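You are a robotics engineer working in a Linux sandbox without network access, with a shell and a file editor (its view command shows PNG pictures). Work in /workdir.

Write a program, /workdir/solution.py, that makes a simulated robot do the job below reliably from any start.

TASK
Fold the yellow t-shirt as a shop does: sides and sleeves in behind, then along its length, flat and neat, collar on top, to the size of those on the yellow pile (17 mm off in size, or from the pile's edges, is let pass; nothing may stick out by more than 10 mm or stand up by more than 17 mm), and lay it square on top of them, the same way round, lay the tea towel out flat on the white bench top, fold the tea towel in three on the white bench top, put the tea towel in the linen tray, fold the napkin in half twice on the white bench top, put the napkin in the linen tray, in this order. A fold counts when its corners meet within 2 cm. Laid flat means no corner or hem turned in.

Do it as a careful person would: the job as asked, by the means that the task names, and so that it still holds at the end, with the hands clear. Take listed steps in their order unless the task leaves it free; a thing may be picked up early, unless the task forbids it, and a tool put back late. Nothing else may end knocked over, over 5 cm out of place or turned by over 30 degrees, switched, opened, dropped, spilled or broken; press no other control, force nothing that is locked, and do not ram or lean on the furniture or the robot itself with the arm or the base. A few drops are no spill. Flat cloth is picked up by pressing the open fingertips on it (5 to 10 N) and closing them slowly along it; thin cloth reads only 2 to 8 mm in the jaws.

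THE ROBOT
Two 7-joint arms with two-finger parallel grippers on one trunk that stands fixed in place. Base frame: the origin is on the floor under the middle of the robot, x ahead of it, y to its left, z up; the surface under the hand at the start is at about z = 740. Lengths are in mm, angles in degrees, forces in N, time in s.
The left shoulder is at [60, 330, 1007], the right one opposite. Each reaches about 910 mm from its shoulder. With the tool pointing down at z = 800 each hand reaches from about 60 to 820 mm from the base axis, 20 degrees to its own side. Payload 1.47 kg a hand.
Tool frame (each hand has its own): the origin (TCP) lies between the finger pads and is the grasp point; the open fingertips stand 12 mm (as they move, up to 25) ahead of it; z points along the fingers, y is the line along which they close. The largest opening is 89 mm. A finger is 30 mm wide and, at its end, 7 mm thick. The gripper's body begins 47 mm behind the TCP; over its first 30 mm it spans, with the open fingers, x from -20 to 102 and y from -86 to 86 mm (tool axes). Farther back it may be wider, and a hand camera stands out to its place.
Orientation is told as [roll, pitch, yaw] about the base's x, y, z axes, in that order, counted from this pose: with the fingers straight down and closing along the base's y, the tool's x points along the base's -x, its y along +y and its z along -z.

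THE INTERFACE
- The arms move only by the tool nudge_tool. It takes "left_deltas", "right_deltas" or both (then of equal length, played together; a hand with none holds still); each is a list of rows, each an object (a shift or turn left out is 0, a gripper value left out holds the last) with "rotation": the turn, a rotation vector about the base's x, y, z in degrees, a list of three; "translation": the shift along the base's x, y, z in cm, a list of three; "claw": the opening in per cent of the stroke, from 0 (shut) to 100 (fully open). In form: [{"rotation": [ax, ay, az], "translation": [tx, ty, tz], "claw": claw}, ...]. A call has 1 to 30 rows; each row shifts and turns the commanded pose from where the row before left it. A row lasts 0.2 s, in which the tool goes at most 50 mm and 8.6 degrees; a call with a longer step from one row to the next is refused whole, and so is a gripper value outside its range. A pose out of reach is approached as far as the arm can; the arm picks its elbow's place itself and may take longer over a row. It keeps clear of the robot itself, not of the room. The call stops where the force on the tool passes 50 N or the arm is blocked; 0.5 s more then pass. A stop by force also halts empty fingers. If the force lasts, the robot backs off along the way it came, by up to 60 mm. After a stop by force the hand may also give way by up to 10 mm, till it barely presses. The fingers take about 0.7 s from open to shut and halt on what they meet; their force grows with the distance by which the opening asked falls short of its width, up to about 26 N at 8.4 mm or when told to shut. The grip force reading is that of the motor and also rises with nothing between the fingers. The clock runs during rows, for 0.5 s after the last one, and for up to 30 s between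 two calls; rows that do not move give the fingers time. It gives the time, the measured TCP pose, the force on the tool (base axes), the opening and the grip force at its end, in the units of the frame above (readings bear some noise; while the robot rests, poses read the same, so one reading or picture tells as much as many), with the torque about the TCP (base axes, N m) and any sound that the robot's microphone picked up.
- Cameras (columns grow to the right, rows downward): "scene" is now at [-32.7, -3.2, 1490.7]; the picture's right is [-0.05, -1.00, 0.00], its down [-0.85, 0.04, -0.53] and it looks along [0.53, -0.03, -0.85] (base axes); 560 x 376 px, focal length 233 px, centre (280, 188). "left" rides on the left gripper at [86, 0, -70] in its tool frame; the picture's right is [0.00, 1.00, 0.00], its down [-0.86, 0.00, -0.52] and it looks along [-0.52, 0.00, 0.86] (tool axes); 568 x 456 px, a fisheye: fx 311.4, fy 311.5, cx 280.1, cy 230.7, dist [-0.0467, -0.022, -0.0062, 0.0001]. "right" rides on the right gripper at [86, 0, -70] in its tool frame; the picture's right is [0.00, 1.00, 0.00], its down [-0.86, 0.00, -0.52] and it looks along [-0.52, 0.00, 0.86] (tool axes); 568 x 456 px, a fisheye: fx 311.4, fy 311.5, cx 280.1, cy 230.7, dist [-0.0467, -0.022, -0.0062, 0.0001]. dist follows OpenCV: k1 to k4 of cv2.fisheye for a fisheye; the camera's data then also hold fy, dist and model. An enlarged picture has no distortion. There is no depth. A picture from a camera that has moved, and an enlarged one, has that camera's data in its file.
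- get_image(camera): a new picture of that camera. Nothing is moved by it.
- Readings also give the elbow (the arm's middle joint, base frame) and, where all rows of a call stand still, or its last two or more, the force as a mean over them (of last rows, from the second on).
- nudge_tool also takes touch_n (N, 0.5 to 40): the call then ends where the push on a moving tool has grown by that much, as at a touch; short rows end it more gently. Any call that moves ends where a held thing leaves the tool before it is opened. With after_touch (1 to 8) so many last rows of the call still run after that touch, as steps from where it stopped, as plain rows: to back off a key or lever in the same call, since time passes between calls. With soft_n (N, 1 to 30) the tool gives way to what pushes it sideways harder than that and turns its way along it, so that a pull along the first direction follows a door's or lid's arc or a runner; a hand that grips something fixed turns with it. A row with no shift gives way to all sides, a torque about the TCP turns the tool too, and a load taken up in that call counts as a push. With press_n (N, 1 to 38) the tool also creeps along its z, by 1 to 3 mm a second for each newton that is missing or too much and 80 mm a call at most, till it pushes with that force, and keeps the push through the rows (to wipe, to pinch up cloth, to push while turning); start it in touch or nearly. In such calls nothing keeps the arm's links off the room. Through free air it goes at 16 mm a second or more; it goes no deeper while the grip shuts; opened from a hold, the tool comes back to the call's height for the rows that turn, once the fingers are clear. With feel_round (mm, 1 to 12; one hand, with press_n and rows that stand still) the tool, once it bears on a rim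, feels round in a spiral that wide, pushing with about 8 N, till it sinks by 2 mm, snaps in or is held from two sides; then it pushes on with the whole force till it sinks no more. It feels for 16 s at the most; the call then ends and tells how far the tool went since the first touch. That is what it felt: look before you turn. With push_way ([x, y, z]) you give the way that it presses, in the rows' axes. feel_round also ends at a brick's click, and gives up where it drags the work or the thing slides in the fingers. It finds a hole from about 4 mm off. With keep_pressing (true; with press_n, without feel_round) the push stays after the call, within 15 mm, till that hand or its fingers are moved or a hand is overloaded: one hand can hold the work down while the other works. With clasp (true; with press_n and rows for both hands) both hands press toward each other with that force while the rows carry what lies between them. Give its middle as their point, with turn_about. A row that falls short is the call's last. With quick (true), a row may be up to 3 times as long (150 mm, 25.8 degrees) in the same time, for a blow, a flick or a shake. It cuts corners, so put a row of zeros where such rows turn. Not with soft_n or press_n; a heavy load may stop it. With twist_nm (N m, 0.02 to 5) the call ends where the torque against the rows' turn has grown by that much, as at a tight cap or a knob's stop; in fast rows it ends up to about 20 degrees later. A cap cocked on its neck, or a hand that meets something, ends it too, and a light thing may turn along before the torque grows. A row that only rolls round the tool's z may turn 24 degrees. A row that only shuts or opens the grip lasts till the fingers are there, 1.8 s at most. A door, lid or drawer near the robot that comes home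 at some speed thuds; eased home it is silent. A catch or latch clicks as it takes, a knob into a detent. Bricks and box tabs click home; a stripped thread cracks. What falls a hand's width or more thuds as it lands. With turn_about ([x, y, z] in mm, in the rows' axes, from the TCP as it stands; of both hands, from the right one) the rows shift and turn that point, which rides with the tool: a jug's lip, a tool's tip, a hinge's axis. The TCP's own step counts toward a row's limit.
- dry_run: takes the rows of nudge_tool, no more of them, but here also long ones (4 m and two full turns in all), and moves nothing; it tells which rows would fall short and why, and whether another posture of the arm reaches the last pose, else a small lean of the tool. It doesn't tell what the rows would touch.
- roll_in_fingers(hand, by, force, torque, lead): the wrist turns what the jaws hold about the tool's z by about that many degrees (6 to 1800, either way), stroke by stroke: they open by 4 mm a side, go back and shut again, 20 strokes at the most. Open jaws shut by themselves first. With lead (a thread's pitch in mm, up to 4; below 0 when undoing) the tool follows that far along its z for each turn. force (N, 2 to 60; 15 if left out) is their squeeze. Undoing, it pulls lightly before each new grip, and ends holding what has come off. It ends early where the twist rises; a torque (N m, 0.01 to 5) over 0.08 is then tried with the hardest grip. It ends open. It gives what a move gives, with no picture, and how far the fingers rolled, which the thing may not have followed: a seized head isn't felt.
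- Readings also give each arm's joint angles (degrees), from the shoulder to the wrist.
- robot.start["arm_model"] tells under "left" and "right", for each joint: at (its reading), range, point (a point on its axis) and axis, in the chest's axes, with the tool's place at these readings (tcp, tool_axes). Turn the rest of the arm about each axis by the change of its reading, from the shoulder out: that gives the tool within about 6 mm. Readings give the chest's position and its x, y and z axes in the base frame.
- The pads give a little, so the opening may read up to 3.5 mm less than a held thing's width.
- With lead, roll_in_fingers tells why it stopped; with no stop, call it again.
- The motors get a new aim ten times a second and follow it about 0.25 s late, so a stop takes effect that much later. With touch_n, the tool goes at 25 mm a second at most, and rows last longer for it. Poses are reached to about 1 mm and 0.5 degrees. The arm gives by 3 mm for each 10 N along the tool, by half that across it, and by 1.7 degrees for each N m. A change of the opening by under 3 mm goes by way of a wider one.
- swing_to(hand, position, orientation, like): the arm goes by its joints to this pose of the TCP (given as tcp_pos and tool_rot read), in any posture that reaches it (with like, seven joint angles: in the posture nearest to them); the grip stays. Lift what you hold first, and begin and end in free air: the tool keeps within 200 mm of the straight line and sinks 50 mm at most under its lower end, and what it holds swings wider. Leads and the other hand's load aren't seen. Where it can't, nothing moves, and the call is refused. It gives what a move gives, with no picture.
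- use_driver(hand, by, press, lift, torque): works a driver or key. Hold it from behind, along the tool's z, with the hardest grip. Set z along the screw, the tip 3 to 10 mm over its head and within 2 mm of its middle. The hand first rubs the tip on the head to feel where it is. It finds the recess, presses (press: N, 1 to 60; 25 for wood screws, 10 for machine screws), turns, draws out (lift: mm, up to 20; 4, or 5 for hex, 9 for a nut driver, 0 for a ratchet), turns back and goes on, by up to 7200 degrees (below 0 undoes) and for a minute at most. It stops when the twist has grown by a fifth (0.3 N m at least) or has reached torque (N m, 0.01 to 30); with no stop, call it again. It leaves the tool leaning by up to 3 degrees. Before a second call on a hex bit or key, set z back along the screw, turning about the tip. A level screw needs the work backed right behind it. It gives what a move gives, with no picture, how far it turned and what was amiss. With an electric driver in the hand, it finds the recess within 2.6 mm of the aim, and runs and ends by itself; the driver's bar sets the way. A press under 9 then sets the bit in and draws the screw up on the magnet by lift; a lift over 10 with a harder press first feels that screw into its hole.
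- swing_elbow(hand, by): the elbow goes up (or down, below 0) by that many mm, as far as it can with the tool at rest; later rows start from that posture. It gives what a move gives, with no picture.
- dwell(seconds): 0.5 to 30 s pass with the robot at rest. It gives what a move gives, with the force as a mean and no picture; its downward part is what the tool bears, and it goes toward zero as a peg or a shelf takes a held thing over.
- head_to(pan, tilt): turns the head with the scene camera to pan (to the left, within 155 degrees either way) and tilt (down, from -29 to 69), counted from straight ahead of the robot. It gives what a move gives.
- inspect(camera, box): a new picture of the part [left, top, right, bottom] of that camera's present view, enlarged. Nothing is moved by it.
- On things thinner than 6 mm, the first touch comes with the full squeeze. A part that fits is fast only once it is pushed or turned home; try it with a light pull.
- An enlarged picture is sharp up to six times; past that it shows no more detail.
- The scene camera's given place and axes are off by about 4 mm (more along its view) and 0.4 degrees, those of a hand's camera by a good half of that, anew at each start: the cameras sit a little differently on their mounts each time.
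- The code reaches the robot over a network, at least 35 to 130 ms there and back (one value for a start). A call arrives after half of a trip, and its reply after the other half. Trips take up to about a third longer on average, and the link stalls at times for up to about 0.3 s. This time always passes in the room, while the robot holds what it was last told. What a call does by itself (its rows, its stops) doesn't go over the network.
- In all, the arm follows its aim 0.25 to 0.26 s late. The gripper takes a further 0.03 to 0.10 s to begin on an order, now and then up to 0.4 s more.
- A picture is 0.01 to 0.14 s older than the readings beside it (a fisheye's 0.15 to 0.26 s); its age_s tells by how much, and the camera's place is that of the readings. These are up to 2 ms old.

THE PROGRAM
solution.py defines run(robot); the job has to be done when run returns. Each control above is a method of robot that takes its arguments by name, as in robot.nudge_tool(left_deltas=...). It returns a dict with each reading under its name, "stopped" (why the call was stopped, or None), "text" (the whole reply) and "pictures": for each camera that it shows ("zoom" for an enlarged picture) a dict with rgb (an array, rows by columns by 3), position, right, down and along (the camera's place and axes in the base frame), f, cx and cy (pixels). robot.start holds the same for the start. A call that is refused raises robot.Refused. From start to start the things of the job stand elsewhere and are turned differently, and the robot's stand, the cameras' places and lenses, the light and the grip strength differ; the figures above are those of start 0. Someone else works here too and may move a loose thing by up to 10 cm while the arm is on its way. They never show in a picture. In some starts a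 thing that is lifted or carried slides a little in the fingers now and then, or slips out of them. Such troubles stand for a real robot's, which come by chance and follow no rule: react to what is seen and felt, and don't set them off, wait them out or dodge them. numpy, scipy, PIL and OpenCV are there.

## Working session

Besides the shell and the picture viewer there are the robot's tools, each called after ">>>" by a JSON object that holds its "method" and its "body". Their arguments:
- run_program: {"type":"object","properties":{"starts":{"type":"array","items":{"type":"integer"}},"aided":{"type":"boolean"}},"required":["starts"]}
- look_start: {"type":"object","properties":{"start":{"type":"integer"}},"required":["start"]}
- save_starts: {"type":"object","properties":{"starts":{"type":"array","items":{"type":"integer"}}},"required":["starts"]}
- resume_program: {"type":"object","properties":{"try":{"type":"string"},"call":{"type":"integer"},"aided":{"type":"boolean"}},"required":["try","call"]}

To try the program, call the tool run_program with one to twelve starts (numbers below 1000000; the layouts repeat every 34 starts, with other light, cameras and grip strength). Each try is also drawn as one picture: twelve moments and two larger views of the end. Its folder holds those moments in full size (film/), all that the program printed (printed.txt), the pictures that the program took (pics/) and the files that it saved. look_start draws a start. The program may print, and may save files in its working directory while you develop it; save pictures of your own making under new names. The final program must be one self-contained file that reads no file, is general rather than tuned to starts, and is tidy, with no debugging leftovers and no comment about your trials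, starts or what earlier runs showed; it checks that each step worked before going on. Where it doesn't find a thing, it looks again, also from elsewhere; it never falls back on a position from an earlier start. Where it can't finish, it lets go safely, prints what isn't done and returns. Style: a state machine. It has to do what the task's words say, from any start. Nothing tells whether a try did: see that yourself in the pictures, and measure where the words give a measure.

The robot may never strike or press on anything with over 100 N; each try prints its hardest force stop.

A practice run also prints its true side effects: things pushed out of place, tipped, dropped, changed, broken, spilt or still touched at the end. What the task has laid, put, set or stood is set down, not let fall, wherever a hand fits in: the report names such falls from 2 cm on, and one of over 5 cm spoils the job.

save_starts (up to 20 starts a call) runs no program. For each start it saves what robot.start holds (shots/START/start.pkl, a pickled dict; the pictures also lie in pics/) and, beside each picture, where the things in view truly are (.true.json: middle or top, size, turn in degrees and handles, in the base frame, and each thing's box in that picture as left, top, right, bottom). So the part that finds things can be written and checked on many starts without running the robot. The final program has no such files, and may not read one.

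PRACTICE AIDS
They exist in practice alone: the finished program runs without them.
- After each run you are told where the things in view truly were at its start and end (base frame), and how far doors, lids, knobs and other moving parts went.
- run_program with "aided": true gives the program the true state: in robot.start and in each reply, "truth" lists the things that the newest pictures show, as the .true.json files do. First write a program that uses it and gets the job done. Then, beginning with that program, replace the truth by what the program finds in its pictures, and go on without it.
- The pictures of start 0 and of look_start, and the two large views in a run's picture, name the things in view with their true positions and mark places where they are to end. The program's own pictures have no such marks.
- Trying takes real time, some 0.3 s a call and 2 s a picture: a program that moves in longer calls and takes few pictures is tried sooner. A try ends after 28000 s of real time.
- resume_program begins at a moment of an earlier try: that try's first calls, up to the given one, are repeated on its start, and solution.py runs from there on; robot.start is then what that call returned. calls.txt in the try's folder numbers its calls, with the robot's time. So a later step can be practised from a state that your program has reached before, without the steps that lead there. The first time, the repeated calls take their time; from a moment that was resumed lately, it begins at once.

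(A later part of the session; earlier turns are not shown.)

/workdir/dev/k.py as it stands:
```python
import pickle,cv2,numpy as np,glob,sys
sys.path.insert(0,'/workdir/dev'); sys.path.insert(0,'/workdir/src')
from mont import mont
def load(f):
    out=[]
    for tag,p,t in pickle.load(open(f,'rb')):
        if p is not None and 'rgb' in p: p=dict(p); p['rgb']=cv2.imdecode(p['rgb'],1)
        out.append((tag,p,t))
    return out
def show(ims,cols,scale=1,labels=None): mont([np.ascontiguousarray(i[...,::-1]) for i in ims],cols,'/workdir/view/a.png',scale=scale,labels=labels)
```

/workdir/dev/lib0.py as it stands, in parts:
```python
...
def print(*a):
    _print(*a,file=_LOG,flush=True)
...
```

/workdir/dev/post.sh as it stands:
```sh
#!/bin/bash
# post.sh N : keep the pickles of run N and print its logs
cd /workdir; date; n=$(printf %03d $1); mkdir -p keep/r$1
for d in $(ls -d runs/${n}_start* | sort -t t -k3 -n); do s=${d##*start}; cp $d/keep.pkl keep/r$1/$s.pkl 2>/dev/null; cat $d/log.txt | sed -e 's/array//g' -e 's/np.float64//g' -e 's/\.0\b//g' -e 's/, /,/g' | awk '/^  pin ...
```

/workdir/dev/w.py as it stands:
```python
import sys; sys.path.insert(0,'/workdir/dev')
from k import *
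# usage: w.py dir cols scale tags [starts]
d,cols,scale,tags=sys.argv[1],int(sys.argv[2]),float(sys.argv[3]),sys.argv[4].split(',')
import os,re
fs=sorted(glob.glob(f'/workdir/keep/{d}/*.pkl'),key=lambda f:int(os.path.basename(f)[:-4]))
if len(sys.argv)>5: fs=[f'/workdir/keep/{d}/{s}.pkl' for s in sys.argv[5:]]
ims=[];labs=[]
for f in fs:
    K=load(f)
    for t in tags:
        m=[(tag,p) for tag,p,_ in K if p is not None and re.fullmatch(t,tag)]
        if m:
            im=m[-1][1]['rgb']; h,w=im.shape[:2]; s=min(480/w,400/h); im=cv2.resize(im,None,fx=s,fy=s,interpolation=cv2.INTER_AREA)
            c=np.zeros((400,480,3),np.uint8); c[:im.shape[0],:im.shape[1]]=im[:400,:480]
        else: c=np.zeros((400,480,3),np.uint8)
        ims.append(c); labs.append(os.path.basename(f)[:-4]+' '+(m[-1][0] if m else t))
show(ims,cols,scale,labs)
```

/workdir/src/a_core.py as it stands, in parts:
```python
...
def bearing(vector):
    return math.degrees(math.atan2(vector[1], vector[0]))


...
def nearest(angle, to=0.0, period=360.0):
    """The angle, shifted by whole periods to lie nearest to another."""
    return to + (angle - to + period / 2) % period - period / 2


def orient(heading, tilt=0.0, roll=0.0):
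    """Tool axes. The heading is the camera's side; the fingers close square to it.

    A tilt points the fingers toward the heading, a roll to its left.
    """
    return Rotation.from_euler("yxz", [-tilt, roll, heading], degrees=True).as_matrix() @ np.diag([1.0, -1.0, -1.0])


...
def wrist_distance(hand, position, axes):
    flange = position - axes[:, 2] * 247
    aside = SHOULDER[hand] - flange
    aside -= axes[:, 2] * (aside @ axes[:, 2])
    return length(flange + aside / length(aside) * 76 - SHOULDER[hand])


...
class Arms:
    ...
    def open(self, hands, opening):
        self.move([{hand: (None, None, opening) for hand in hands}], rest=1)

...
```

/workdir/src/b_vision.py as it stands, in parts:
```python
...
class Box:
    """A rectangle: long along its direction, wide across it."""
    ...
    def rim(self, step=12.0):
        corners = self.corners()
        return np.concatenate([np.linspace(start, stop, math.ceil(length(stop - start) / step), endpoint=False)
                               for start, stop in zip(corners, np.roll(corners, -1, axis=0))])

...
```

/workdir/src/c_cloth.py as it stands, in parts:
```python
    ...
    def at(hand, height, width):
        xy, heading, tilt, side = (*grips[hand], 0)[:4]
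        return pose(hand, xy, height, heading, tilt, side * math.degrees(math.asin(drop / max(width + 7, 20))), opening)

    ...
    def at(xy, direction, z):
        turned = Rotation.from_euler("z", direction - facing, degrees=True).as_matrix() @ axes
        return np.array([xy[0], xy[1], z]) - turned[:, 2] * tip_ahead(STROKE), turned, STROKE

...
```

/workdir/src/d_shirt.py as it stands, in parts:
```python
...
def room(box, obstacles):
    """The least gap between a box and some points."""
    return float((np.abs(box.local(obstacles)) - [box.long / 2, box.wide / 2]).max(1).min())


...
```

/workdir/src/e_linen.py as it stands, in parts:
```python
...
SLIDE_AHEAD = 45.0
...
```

```bash
cd /workdir; dev/post.sh 29 | sed -e 's/\[[0-9]*\/[0-9]*\] //' | cut -c1-170 | grep -v '^ *$' | sort -s -k1,1 -k2,2n; python3 dev/w.py r29 6 0.55 'sq:sz,re:sz'
```

```text
  SHORT sq proached as far as the arm can: row 6 (row 6: the arm would meet the other arm; short by 39 mm and 0 degrees) right_tcp_pos: [506.3,-134.8,791.9] right_tool_ro
  SHORT p1 proached as far as the arm can: row 4 (row 4: the arm would meet the other arm; short by 5 mm and 0 degrees) right_tcp_pos: [442.1,-153.4,791.8] right_tool_rot
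  SHORT p1 proached as far as the arm can: row 1 (row 1: the arm would meet the other arm; short by 20 mm and 0 degrees) right_tcp_pos: [449.9,-153.6,786.8] right_tool_ro
  SHORT p1 proached as far as the arm can: row 3 (row 3: the arm would meet the other arm; short by 14 mm and 0 degrees) right_tcp_pos: [438,-84.5,786.3] right_tool_rot: 
  SHORT p1 proached as far as the arm can: row 1 (row 1: the arm would meet the other arm; short by 12 mm and 0 degrees) right_tcp_pos: [439.7,-83.9,775.4] right_tool_rot
  SHORT p2 proached as far as the arm can: row 1 (row 1: the arm would meet the other arm; short by 11 mm and 0 degrees) right_tcp_pos: [439,-84.7,809] right_tool_rot: [0
  SHORT p2 proached as far as the arm can: row 2 (row 2: the arm would meet the other arm; short by 21 mm and 0 degrees) right_tcp_pos: [405.4,-138.5,779.2] right_tool_ro
  SHORT p2 proached as far as the arm can: row 3 (row 3: the arm would meet the other arm; short by 29 mm and 0 degrees) right_tcp_pos: [415.5,-79.1,776.1] right_tool_rot
  SHORT p2 proached as far as the arm can: row 1 (row 1: the arm would meet the other arm; short by 24 mm and 2 degrees) right_tcp_pos: [415.3,-78.1,776.3] right_tool_rot
  SHORT re proached as far as the arm can: row 1 (row 1: the arm would meet the other arm; short by 10 mm and 2 degrees) right_tcp_pos: [410.1,-78,766.9] right_tool_rot: 
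  SHORT p1 proached as far as the arm can: row 3 (row 3: the arm would meet the other arm; short by 25 mm and 0 degrees) right_tcp_pos: [502.7,-77.9,777.1] right_tool_rot
  SHORT p1 proached as far as the arm can: row 1 (row 1: the arm would meet the other arm; short by 25 mm and 2 degrees) right_tcp_pos: [502.4,-77.4,777.2] right_tool_rot
  SHORT p1 proached as far as the arm can: row 1 (row 1: the arm would meet the other arm; short by 23 mm and 1 degrees) right_tcp_pos: [466.7,-128.6,784.4] right_tool_ro
  SHORT p2 proached as far as the arm can: row 1 (row 1: the arm would meet the other arm; short by 21 mm and 0 degrees) right_tcp_pos: [432.5,-115.4,785.3] right_tool_ro
  SHORT p2 proached as far as the arm can: row 1 (row 1: the arm would meet the other arm; short by 13 mm and 2 degrees) right_tcp_pos: [429.4,-63.5,764.7] right_tool_rot
  SHORT p1 proached as far as the arm can: row 1 (row 1: the arm would meet the other arm; short by 18 mm and 1 degrees) right_tcp_pos: [467.2,-111.2,785.5] right_tool_ro
  SHORT p2 proached as far as the arm can: row 1 (row 1: the arm would meet the other arm; short by 13 mm and 2 degrees) right_tcp_pos: [565.5,-68.1,758.7] right_tool_rot
  SHORT p3 proached as far as the arm can: row 1 (row 1: the arm would meet the other arm; short by 31 mm and 0 degrees) right_tcp_pos: [563.4,-69.7,799.4] right_tool_rot
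  SHORT p1 proached as far as the arm can: row 3 (row 3: the arm would meet the other arm; short by 20 mm and 0 degrees) right_tcp_pos: [599.9,-80.6,784.5] right_tool_rot
  SHORT p2 proached as far as the arm can: row 3 (row 3: the arm would meet the other arm; short by 24 mm and 0 degrees) right_tcp_pos: [603.5,-40.3,773.4] right_tool_rot
  SHORT p2 proached as far as the arm can: row 1 (row 1: the arm would meet the other arm; short by 24 mm and 3 degrees) right_tcp_pos: [603,-40,773.8] right_tool_rot: [-
  SHORT p3 proached as far as the arm can: row 1 (row 1: the arm would meet the other arm; short by 32 mm and 0 degrees) right_tcp_pos: [602.8,-42.9,794.8] right_tool_rot
  SHORT re proached as far as the arm can: row 3 (row 3: the arm would meet the other arm; short by 10 mm and 0 degrees) right_tcp_pos: [439.5,-57.5,780.1] right_tool_rot
  SHORT re proached as far as the arm can: row 1 (row 1: the arm would meet the other arm; short by 13 mm and 1 degrees) right_tcp_pos: [441.4,-54.6,763.3] right_tool_rot
  SHORT p2 proached as far as the arm can: row 2 (row 2: the arm would meet the other arm; short by 10 mm and 0 degrees) right_tcp_pos: [423.6,-106,775.8] right_tool_rot:
  SHORT p2 proached as far as the arm can: row 1 (row 1: the arm would meet the other arm; short by 12 mm and 2 degrees) left joints allow a turn about the tool's z of: [
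  SHORT p1 proached as far as the arm can: row 3 (row 3: the arm would meet the other arm; short by 8 mm and 0 degrees) right_tcp_pos: [471.4,-40.3,774.7] right_tool_rot:
  SHORT p1 proached as far as the arm can: row 1 (row 1: the arm would meet the other arm; short by 18 mm and 2 degrees) right_tcp_pos: [472,-35.3,761.8] right_tool_rot: 
  SHORT p2 proached as far as the arm can: row 3 (row 3: the arm would meet the other arm; short by 14 mm and 0 degrees) right_tcp_pos: [465.7,-49,781.1] right_tool_rot: 
  SHORT p2 proached as far as the arm can: row 1 (row 1: the arm would meet the other arm; short by 16 mm and 3 degrees) right_tcp_pos: [467.9,-41,775.7] right_tool_rot: 
  SHORT p1 proached as far as the arm can: row 3 (row 3: the arm would meet the other arm; short by 14 mm and 0 degrees) right_tcp_pos: [577.1,-55.8,776.2] right_tool_rot
  SHORT p2 proached as far as the arm can: row 3 (row 3: the arm would meet the other arm; short by 37 mm and 0 degrees) right_tcp_pos: [448.1,-27.3,781.8] right_tool_rot
  SHORT p2 proached as far as the arm can: row 1 (row 1: the arm would meet the other arm; short by 25 mm and 2 degrees) right_tcp_pos: [449.4,-21.6,774.1] right_tool_rot
  SHORT p2 proached as far as the arm can: row 5 (row 5: the arm would meet the other arm; short by 10 mm and 0 degrees) right_tcp_pos: [597.1,-180.3,792.4] right_tool_ro
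  SHORT p2 proached as far as the arm can: row 1 (row 1: the arm would meet the other arm; short by 23 mm and 1 degrees) right_tcp_pos: [598.4,-182,784.7] right_tool_rot:
  SHORT p2 proached as far as the arm can: row 3 (row 3: the arm would meet the other arm; short by 23 mm and 0 degrees) right_tcp_pos: [572.1,-113.7,784.6] right_tool_ro
  SHORT p2 proached as far as the arm can: row 1 (row 1: the arm would meet the other arm; short by 17 mm and 0 degrees) right_tcp_pos: [571.3,-113.1,773.6] right_tool_ro
  SHORT p3 proached as far as the arm can: row 1 (row 1: the arm would meet the other arm; short by 41 mm and 0 degrees) right_tcp_pos: [571.1,-113.4,807.7] right_tool_ro
  SHORT p1 proached as far as the arm can: row 1 (row 1: the arm would meet the other arm; short by 9 mm and 0 degrees) right_tcp_pos: [598.6,-111.8,776.4] right_tool_rot
  SHORT p2 proached as far as the arm can: row 4 (row 4: the arm would meet the other arm; short by 4 mm and 0 degrees) right_tcp_pos: [546,-102.6,791.6] right_tool_rot: 
  SHORT p2 proached as far as the arm can: row 3 (row 3: the arm would meet the other arm; short by 30 mm and 0 degrees) right_tcp_pos: [528.9,-61.1,773.6] right_tool_rot
  SHORT p2 proached as far as the arm can: row 1 (row 1: the arm would meet the other arm; short by 24 mm and 2 degrees) right_tcp_pos: [528.6,-60.2,774.4] right_tool_rot
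  SHORT p3 proached as far as the arm can: row 1 (row 1: the arm would meet the other arm; short by 31 mm and 0 degrees) right_tcp_pos: [528.3,-60.9,800.8] right_tool_rot
  SHORT p2 proached as far as the arm can: row 3 (row 3: the arm would meet the other arm; short by 26 mm and 0 degrees) right_tcp_pos: [422.8,-100.2,794] right_tool_rot:
  STOP sq nudge_tool stopped in row 1 (left hand): the arm was blocked (hand on the other arm); the commanded pose is now the measured one
  STOP re nudge_tool stopped in row 3 (left hand): the force on the tool passed its limit at 54 N (the readings are from after the stop) (hand on the o
  STOP p2 nudge_tool stopped in row 4 (left hand): the arm was blocked (arm near the other arm); the commanded pose is now the measured one
  STOP p1 nudge_tool stopped in row 3 (right hand): the held thing left the tool; the commanded pose is now the measured one
  STOP p2 nudge_tool stopped in row 4 (left hand): the arm was blocked (hand on the other arm); the commanded pose is now the measured one
  STOP p2 nudge_tool stopped in row 4 (right hand): the force on the tool passed its limit at 59 N (the readings are from after the stop) (hand on the 
  STOP p1 nudge_tool stopped in row 2 (right hand): the force on the tool passed its limit at 55 N (the readings are from after the stop) (hand on the 
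  STOP p1 nudge_tool stopped in row 14 (right hand): the held thing left the tool; the commanded pose is now the measured one
  STOP p2 nudge_tool stopped in row 10 (right hand): the held thing left the tool; the commanded pose is now the measured one
  STOP p2 nudge_tool stopped in row 6 (left hand): the arm was blocked (hand on the other arm); the commanded pose is now the measured one
  STOP p2 nudge_tool stopped in row 2 (left hand): the arm was blocked (hand on the other arm); the commanded pose is now the measured one
  STOP p1 nudge_tool stopped in row 2 (left hand): the force on the tool passed its limit at 50 N (the readings are from after the stop); the commanded
  STOP p1 nudge_tool stopped in row 1 (left hand): the arm was blocked (hand on the other arm); the commanded pose is now the measured one
  STOP p2 nudge_tool stopped in row 5 (left hand): the arm was blocked (arm near the other arm); the commanded pose is now the measured one
  STOP p1 nudge_tool stopped in row 17 (left hand): the held thing left the tool; the commanded pose is now the measured one
  STOP p1 nudge_tool stopped in row 1 (left hand): the arm was blocked (hand on the other arm); the commanded pose is now the measured one
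  STOP p2 nudge_tool stopped in row 4 (left hand): the arm was blocked (arm near the other arm); the commanded pose is now the measured one
  STOP p2 nudge_tool stopped in row 3 (left hand): the arm was blocked (arm near the other arm); the commanded pose is now the measured one
  STOP p1 nudge_tool stopped in row 3 (right hand): the force on the tool passed its limit at 51 N (the readings are from after the stop) (hand on the 
  STOP p2 nudge_tool stopped in row 1 (left hand): the arm was blocked (hand on the other arm); the commanded pose is now the measured one
  STOP p2 nudge_tool stopped in row 1 (left hand): the arm was blocked (hand on the other arm); the commanded pose is now the measured one
 p(r3.5 )
 p(r3.8 )
 p(r3.8 )
 p(r3.9 )
 p(r4 )
 p(r4 )
 p(r4.2 )
 p(r4.9 )
 p(r4.9 )
 p(r5.1 )
 p(r5.2 )
 p(r5.3 )
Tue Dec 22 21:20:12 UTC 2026
V 0 k 0 pre 16 141 w [3.4,4.3] [2,1.4] tops 35 36 min 78
V 0 k 3 pre 10 114 w [43.8,43.3] [0.1,0.9] tops 13 16 min 89
V 0 k 2 pre 18 124 w [4,4.8] [1.9,1.4] tops 23 23 min 55
V 0 k 1 pre 3 184 w [4.5,4.6] [2,2] tops 22 23 min 110
V 1 k 0 pre 0 220 w [3.1,3.4] [0,0] tops 0 0 min 133
V 1 k 3 pre 20 86 w [3.4,4] [1.7,2] tops 19 19 min 12
V 1 k 2 pre 25 201 w [6,3.2] [1.6,2] tops 30 30 min 156
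V 1 k 1 pre 21 190 w [3,6] [1.9,1.9] tops 33 34 min 99
V 2 k 0 pre 0 245 w [3.2,5.1] [0,0.1] tops 0 0 min 171
V 2 k 3 pre 0 141 w [6,2.4] [0.1,0.2] tops 0 1 min 144
V 2 k 2 pre 17 133 w [5.7,5.9] [0,2.1] tops 14 14 min 142
V 2 k 1 pre 30 186 w [5,3.7] [0.1,1.7] tops 19 21 min 113
V 3 k 1 pre 28 119 w [4.3,5.1] [2.1,1.9] tops 28 30 min 58
V 3 k 0 pre 0 258 w [4,2.8] [0,0.1] tops 1 16 min 181
V 3 k 3 pre 19 83 w [5.8,4.5] [1.6,1.8] tops 26 26 min 57
V 3 k 2 pre 21 176 w [2.6,3.2] [1.6,2] tops 26 27 min 109
V 4 k 1 pre 0 174 w [4.3,4.8] [0,0.1] tops 0 0 min 158
V 4 k 0 pre 0 267 w [3.3,4.8] [0,0] tops 0 0 min 207
V 4 k 3 pre 19 169 w [3.3,3.8] [0,1.9] tops 26 24 min 147
V 4 k 2 pre 10 145 w [5.3,5.3] [1.9,1.4] tops 20 20 min 88
V 5 k 1 pre 0 170 w [5.3,4.7] [0,0] tops 0 0 min 91
V 5 k 0 pre 0 258 w [4.4,5.6] [1.8,0] tops 17 17 min 185
V 5 k 3 pre 24 123 w [4.7,5.5] [0.2,2] tops 26 26 min 137
V 5 k 2 pre 24 130 w [3.4,4.8] [2,1.9] tops 25 25 min 48
V 6 k 1 pre 2 182 w [5.7,5.5] [1.8,1.6] tops 32 32 min 108
V 6 k 0 pre 0 263 w [5.1,3.6] [1.7,1.7] tops 18 18 min 188
V 6 k 3 pre 26 143 w [4.6,4.7] [1.7,2.1] tops 29 25 min 116
V 6 k 2 pre 25 182 w [6.5,6] [0,1.6] tops 38 40 min 166
V 7 k 2 pre 20 63 w [5.7,5.5] [0.2,1.6] tops 21 21 min 42
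V 7 k 1 pre 0 214 w [4.3,2.7] [0.1,0] tops 0 15 min 152
V 7 k 0 pre 0 269 w [3.1,5] [0,0] tops 3 0 min 190
V 7 k 3 pre 14 100 w [4,3.7] [0,1.9] tops 15 22 min 54
V 8 k 2 pre 0 133 w [5.9,4.5] [0,0.1] tops 0 0 min 122
V 8 k 1 pre 11 181 w [3.4,5.6] [1.5,1.8] tops 24 25 min 112
V 8 k 0 pre 0 270 w [4.6,5] [2.1,1.8] tops 17 15 min 192
V 8 k 3 pre 22 79 w [6.1,4.9] [0,2.4] tops 25 25 min 37
V 9 k 2 pre 0 95 w [6.2,6] [0,0.2] tops 10 10 min 102
V 9 k 1 pre 13 221 w [6,5] [2.3,1.5] tops 21 22 min 186
V 9 k 0 pre 0 238 w [5.3,4.9] [0,0] tops 0 15 min 181
V 9 k 3 pre 28 166 w [3.7,5.9] [0,0.1] tops 24 23 min 110
V 10 k 3 pre 21 47 w [5.8,5.6] [0,1.7] tops 23 22 min 28
V 10 k 2 pre 12 141 w [5.2,1.9] [2,1.9] tops 27 27 min 66
V 10 k 1 pre 7 189 w [4.5,2.2] [0.2,1.4] tops 25 25 min 107
V 10 k 0 pre 0 270 w [4.9,3.6] [1.2,1.5] tops 17 18 min 178
V 11 k 3 pre 0 131 w [3.9,3.6] [0.1,0.1] tops 0 5 min 111
V 11 k 2 pre 1 134 w [4.9,5.4] [0.1,0] tops 0 1 min 147
V 11 k 1 pre 18 202 w [4,4.8] [1.9,2.1] tops 42 44 min 125
V 11 k 0 pre 0 270 w [6.2,5.5] [0.1,1.5] tops 10 11 min 189
```

```bash
cd /workdir; ls keep/r29
```

```text
0.pkl
10.pkl
11.pkl
12.pkl
15.pkl
17.pkl
2.pkl
26.pkl
29.pkl
3.pkl
5.pkl
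8.pkl
```

View /workdir/view/a.png

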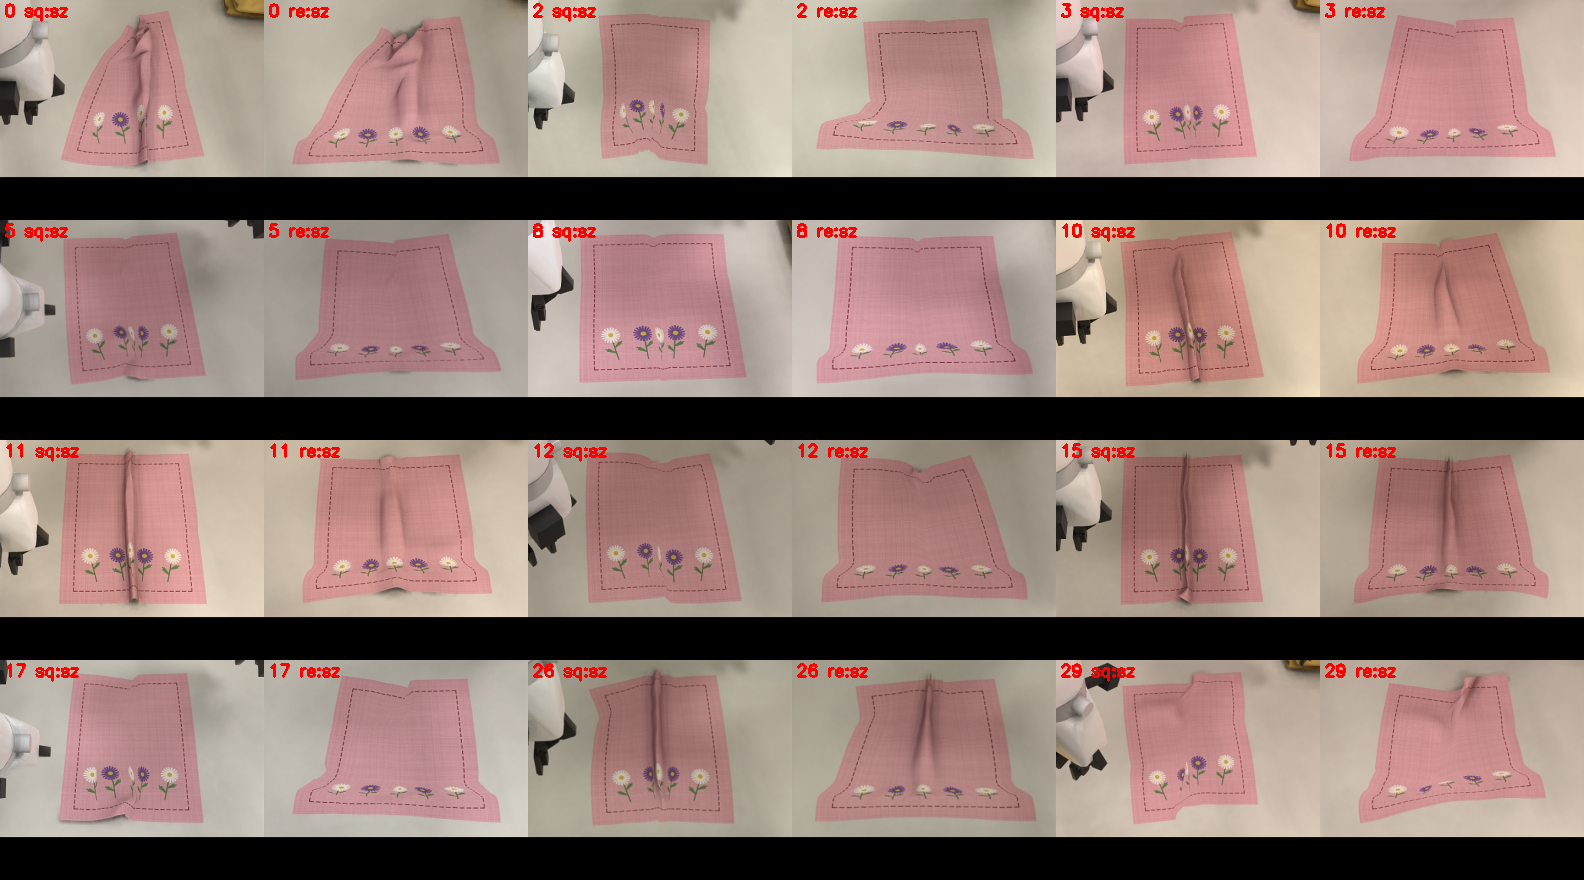

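```bash
cd /workdir
cat dev/mock.py | head -80; python3 - <<'E'
import pickle,numpy as np
T=pickle.load(open('dev/truth34.pkl','rb'))
print(type(T), list(T.keys())[:3] if isinstance(T,dict) else len(T))
t=T[0]; print(type(t)); print([x['name'] if isinstance(x,dict) else x for x in t])
E
```

```text
# kinematic stand-in for the robot: checks row limits, reach, J7 and the hands' distance
import numpy as np
from scipy.spatial.transform import Rotation as R
class Mock:
    class Refused(Exception): pass
    def __init__(s,G,width=7):
        s.G=G; s.width=width; s.clock=0; s.warned=set()
        s.p={h:np.array([470.,500*G['SIDE'][h],1030]) for h in G['HANDS']}; s.R={h:G['orient'](0) for h in s.p}; s.w={h:89. for h in s.p}; s.start=s.rd()
    def rd(s):
        r=dict(clock=s.clock,stopped=None,text='')
        for h in s.p: r[h+'_tcp_pos']=s.p[h].tolist(); r[h+'_tool_rot']=s.G['roll_pitch_yaw'](s.R[h]).tolist(); r[h+'_gripper_width']=s.w[h]; r[h+'_ft_force']=[0,0,0]
        return r
    def warn(s,*a):
        import inspect
        k=(a[0],[f.function for f in inspect.stack() if f.function not in('warn','chk','nudge_tool','swing_to','call','play','move','carry','sweep','shift','swing')][0])
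        if k not in s.warned: s.warned.add(k); print('   !',k[1],*a)
    def chk(s):
        for h in s.p:
            d=s.G['wrist_distance'](h,s.p[h],s.R[h])
            if d>645: s.warn('reach',h,s.p[h].round(),round(d))
            wr=s.G['bearing'](s.p[h]-s.R[h][:,2]*150-s.G['SHOULDER'][h]); j=(s.G['SIDE'][h]*(s.G['roll_pitch_yaw'](s.R[h])[2]-wr))%360-180
            if abs(j)>160: s.warn('j7',h,s.p[h].round(),round(j))
            if np.linalg.norm((s.p[h]-s.R[h][:,2]*200-s.G['SHOULDER'][h])[:2])<230: s.warn('near',h,s.p[h].round())
    def swing_to(s,hand,position,orientation,like=None):
        s.p[hand]=np.array(position); s.R[hand]=R.from_euler('xyz',orientation,degrees=True).as_matrix()@s.G['orient'](180); s.clock+=2.5; s.chk(); return s.rd()
    def nudge_tool(s,**k):
        rows={h:k[h+'_deltas'] for h in s.p if h+'_deltas' in k}; n={len(v) for v in rows.values()}; assert len(n)==1 and 1<=min(n)<=30
        for i in range(min(n)):
            for h,v in rows.items():
                t=np.array(v[i].get('translation',[0,0,0]))*10.; a=np.array(v[i].get('rotation',[0,0,0]),float)
                assert np.linalg.norm(t)<=50.01 and np.linalg.norm(a)<=8.6,(t,a)
                s.p[h]=s.p[h]+t; s.R[h]=R.from_rotvec(a,degrees=True).as_matrix()@s.R[h]
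                if 'claw' in v[i]: s.w[h]=max(v[i]['claw']*.89,s.width if v[i]['claw']==0 else 0)
            s.clock+=.2; s.chk()
        s.clock+=.5; return s.rd()
    def head_to(s,**k): return s.rd()
    def dwell(s,**k): return s.rd()
<class 'dict'> [0, 1, 2]
<class 'dict'>
['white bench top', 'tray', 'napkin', 'yellow t-shirt', 'folded yellow t-shirt', 'linen tray', 'tea towel']
```

```bash
cd /workdir; cat dev/t7.py | head -50; cat dev/kin.py | head -60
```

```text
import sys,pickle; sys.path.insert(0,'/workdir/dev')
from mock import Mock
exec(''.join(open(f'/workdir/src/{n}.py').read() for n in('a_core','b_vision','c_cloth','d_shirt','e_linen')))
T=pickle.load(open('/workdir/dev/truth34.pkl','rb'))
for L in range(34):
    m=Mock(globals()); a=Arms(m); t=T[L]['tray']; c=np.array(t['top'][:2]); front=T[L]['white bench top']['top'][0]-370
    home=Box(c,nearest(t['yaw']+90,bearing(c-SHOULDER['left'][:2]),180),210,350); lane=60; x=max(front+160,400); tray=home.moved((x+270,lane),0)
    r=tray_route(home,tray); tilts=[]; _c=m.chk
    m.chk=lambda:(_c(),tilts.append(math.degrees(math.acos(min(1,-m.R['left'][2,2])))))
    slide_tray(a,r); slide_tray(a,r[::-1]); by=T[L]['white bench top']['top'][1]
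    cs=np.concatenate([p.toward(q,s).corners() for p,q in zip(r,r[1:]) for s in np.linspace(0,1,6)])
    if max(tilts)>0.5 or cs[:,0].max()>max(home.corners()[:,0].max()+1,front+730): print(L,'tilt',round(max(tilts)),'back',front+740-cs[:,0].max().round(),'left',by+810-cs[:,1].max().round())
    if L not in (0,31): continue
    cs=np.array(T[L]['tea towel']['own_corners'])[:,:2]; cs[1]+=20; s=max(280,front+10)
    pull_apart(a,Outline(cs),lane); h=a.tip('right')[:2]; hang_and_lay(a,Outline([h,h+[220,170],h+[0,480]]),np.array([s,lane])); a.stow()
    fold_in_three(a,Box((s+305,lane),0,435,290)); carry_towel(a,Box((s+175,lane),0,145,290),tray); a.stow(); k=m.clock
    for QUARTER_TWO in (0,):
        CREASE_TWO=QUARTER_TWO
        fetch_napkin(a,Box(T[L]['napkin']['centre'][:2],10,270,270),x-30,np.array([x,-50])); a.stow(); fold_in_half(a,Box((x,-50),0,270,270)); fold_in_quarters(a,Box((x,-10),0,270,135))
        carry_napkin(a,Box((x,40),90,115,115),tray)
import numpy as np, pickle
from scipy.spatial.transform import Rotation as Rot
R0=np.diag([-1.,1,-1])
class Arm:
    def __init__(s,model,chest):
        s.at=np.array(model['at']); s.rng=np.array(model['range']); s.pt=np.array(model['point'])+chest
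        s.ax=np.array(model['axis']); s.ax/=np.linalg.norm(s.ax,axis=1)[:,None]
        s.tcp=np.array(model['tcp'])+chest; s.R=np.array(model['tool_axes']).T
    def fk(s,q):
        R=np.eye(3); t=np.zeros(3); P=[];A=[]
        for i in range(7):
            p=R@s.pt[i]+t; a=R@s.ax[i]; P.append(p);A.append(a)
            r=Rot.from_rotvec(a*np.radians(q[i]-s.at[i])).as_matrix()
            R=r@R; t=r@(t-p)+p
        return R@s.tcp+t,R@s.R,np.array(P),np.array(A)
    def ik(s,p,Rt,q0,it=100,qn=None):
        q=np.array(q0,float)
        for k in range(it):
            x,R,P,A=s.fk(q)
            e=np.r_[(p-x)/300,Rot.from_matrix(Rt@R.T).as_rotvec()]
            if np.linalg.norm(e)<1e-4 and (qn is None or k>20): break
            J=np.vstack([np.cross(A,x-P).T/300,A.T])
            Ji=J.T@np.linalg.inv(J@J.T+1e-3*np.eye(6))
            dq=Ji@e
            if qn is not None and k<20: dq+=(np.eye(7)-np.linalg.pinv(J)@J)@np.radians(qn-q)*0.3
            dq*=min(1,0.3/np.abs(dq).max())
            q=np.clip(q+np.degrees(dq),s.rng[:,0],s.rng[:,1])
        return q,np.linalg.norm(e[:3])*300,np.degrees(np.linalg.norm(e[3:]))
def rpy(r,p,y): return Rot.from_euler('xyz',[r,p,y],degrees=True).as_matrix()@R0
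def load(s=0):
    d=pickle.load(open(f'/workdir/shots/{s}/start.pkl','rb'))
    return {h:Arm(d['arm_model'][h],np.array(d['chest position'])) for h in('left','right')}
```

```bash
cd /workdir; python3 - <<'E'
import pickle,numpy as np
exec(''.join(open(f'/workdir/src/{n}.py').read() for n in('a_core','b_vision','c_cloth','d_shirt','e_linen')))
T=pickle.load(open('dev/truth34.pkl','rb'))
for L in range(34):
    t=T[L]; c=np.array(t['napkin']['own_corners'])[:,:2]; d=np.mean([nearest(bearing(c[(j+1)%4]-c[j]),0,90) for j in range(4)]); b=Box(c.mean(0),d,270,270)
    p=t.get('folded yellow t-shirt'); front=t['white bench top']['top'][0]-370
    P=Box(p['centre'][:2],p['yaw']+90,229,189) if p else None
    def wd(s):
        a=orient(d-90); return wrist_distance('left',np.r_[b.at(0,113)+[0,s],740]-a[:,2]*25,a)
    s=next(s for s in range(0,300,5) if wd(s)<=628)
    print(L,b.middle.round(),round(d),'front gap',round(c[:,0].min()-front),'slide',s,'room',P and round(room(P,b.rim())),P and round(min(room(P,b.rim()+[0,k]) for k in np.linspace(0,s,8))))
E
```

```text
0 [ 388. -344.] 17 front gap 24 slide 0 room -22 -22
1 [ 384. -475.] 4 front gap 44 slide 65 room None None
2 [ 363. -372.] 16 front gap 1 slide 0 room 95 95
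3 [ 367. -411.] -3 front gap 31 slide 0 room 22 22
4 [ 413. -451.] -2 front gap 28 slide 65 room 136 136
5 [ 376. -412.] -1 front gap 43 slide 5 room 150 150
6 [ 425. -462.] 6 front gap 32 slide 75 room None None
7 [ 359. -361.] -9 front gap 9 slide 0 room None None
8 [ 368. -408.] -7 front gap 23 slide 0 room 14 14
9 [ 345. -375.] 11 front gap -9 slide 0 room None None
10 [ 334. -362.] 6 front gap -8 slide 0 room None None
11 [ 386. -473.] -2 front gap 51 slide 70 room None None
12 [ 365. -383.] 4 front gap 25 slide 0 room 67 67
13 [ 435. -479.] 6 front gap 41 slide 95 room None None
14 [ 396. -478.] 9 front gap -3 slide 70 room None None
15 [ 399. -421.] 6 front gap 55 slide 20 room None None
16 [ 385. -493.] 0 front gap 55 slide 90 room None None
17 [ 384. -412.] 3 front gap 47 slide 5 room None None
18 [ 399. -359.] 8 front gap 51 slide 0 room None None
19 [ 342. -500.] 6 front gap -1 slide 70 room 119 114
20 [ 456. -398.] -4 front gap 67 slide 40 room None None
21 [ 354. -412.] -11 front gap 0 slide 5 room None None
22 [ 380. -545.] -13 front gap 23 slide 155 room None None
23 [ 367. -362.] 3 front gap 30 slide 0 room None None
24 [ 376. -420.] 11 front gap 23 slide 0 room None None
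25 [ 332. -492.] 2 front gap -2 slide 60 room None None
26 [ 414. -415.] -4 front gap 26 slide 30 room None None
27 [ 391. -523.] -3 front gap 4 slide 125 room None None
28 [ 370. -380.] -17 front gap 7 slide 0 room None None
29 [ 385. -369.] 9 front gap 36 slide 0 room 18 18
30 [ 369. -484.] -14 front gap 11 slide 90 room None None
31 [ 474. -366.] -13 front gap 16 slide 40 room None None
32 [ 422. -372.] -13 front gap 15 slide 5 room None None
33 [ 376. -459.] -9 front gap 27 slide 60 room None None
```

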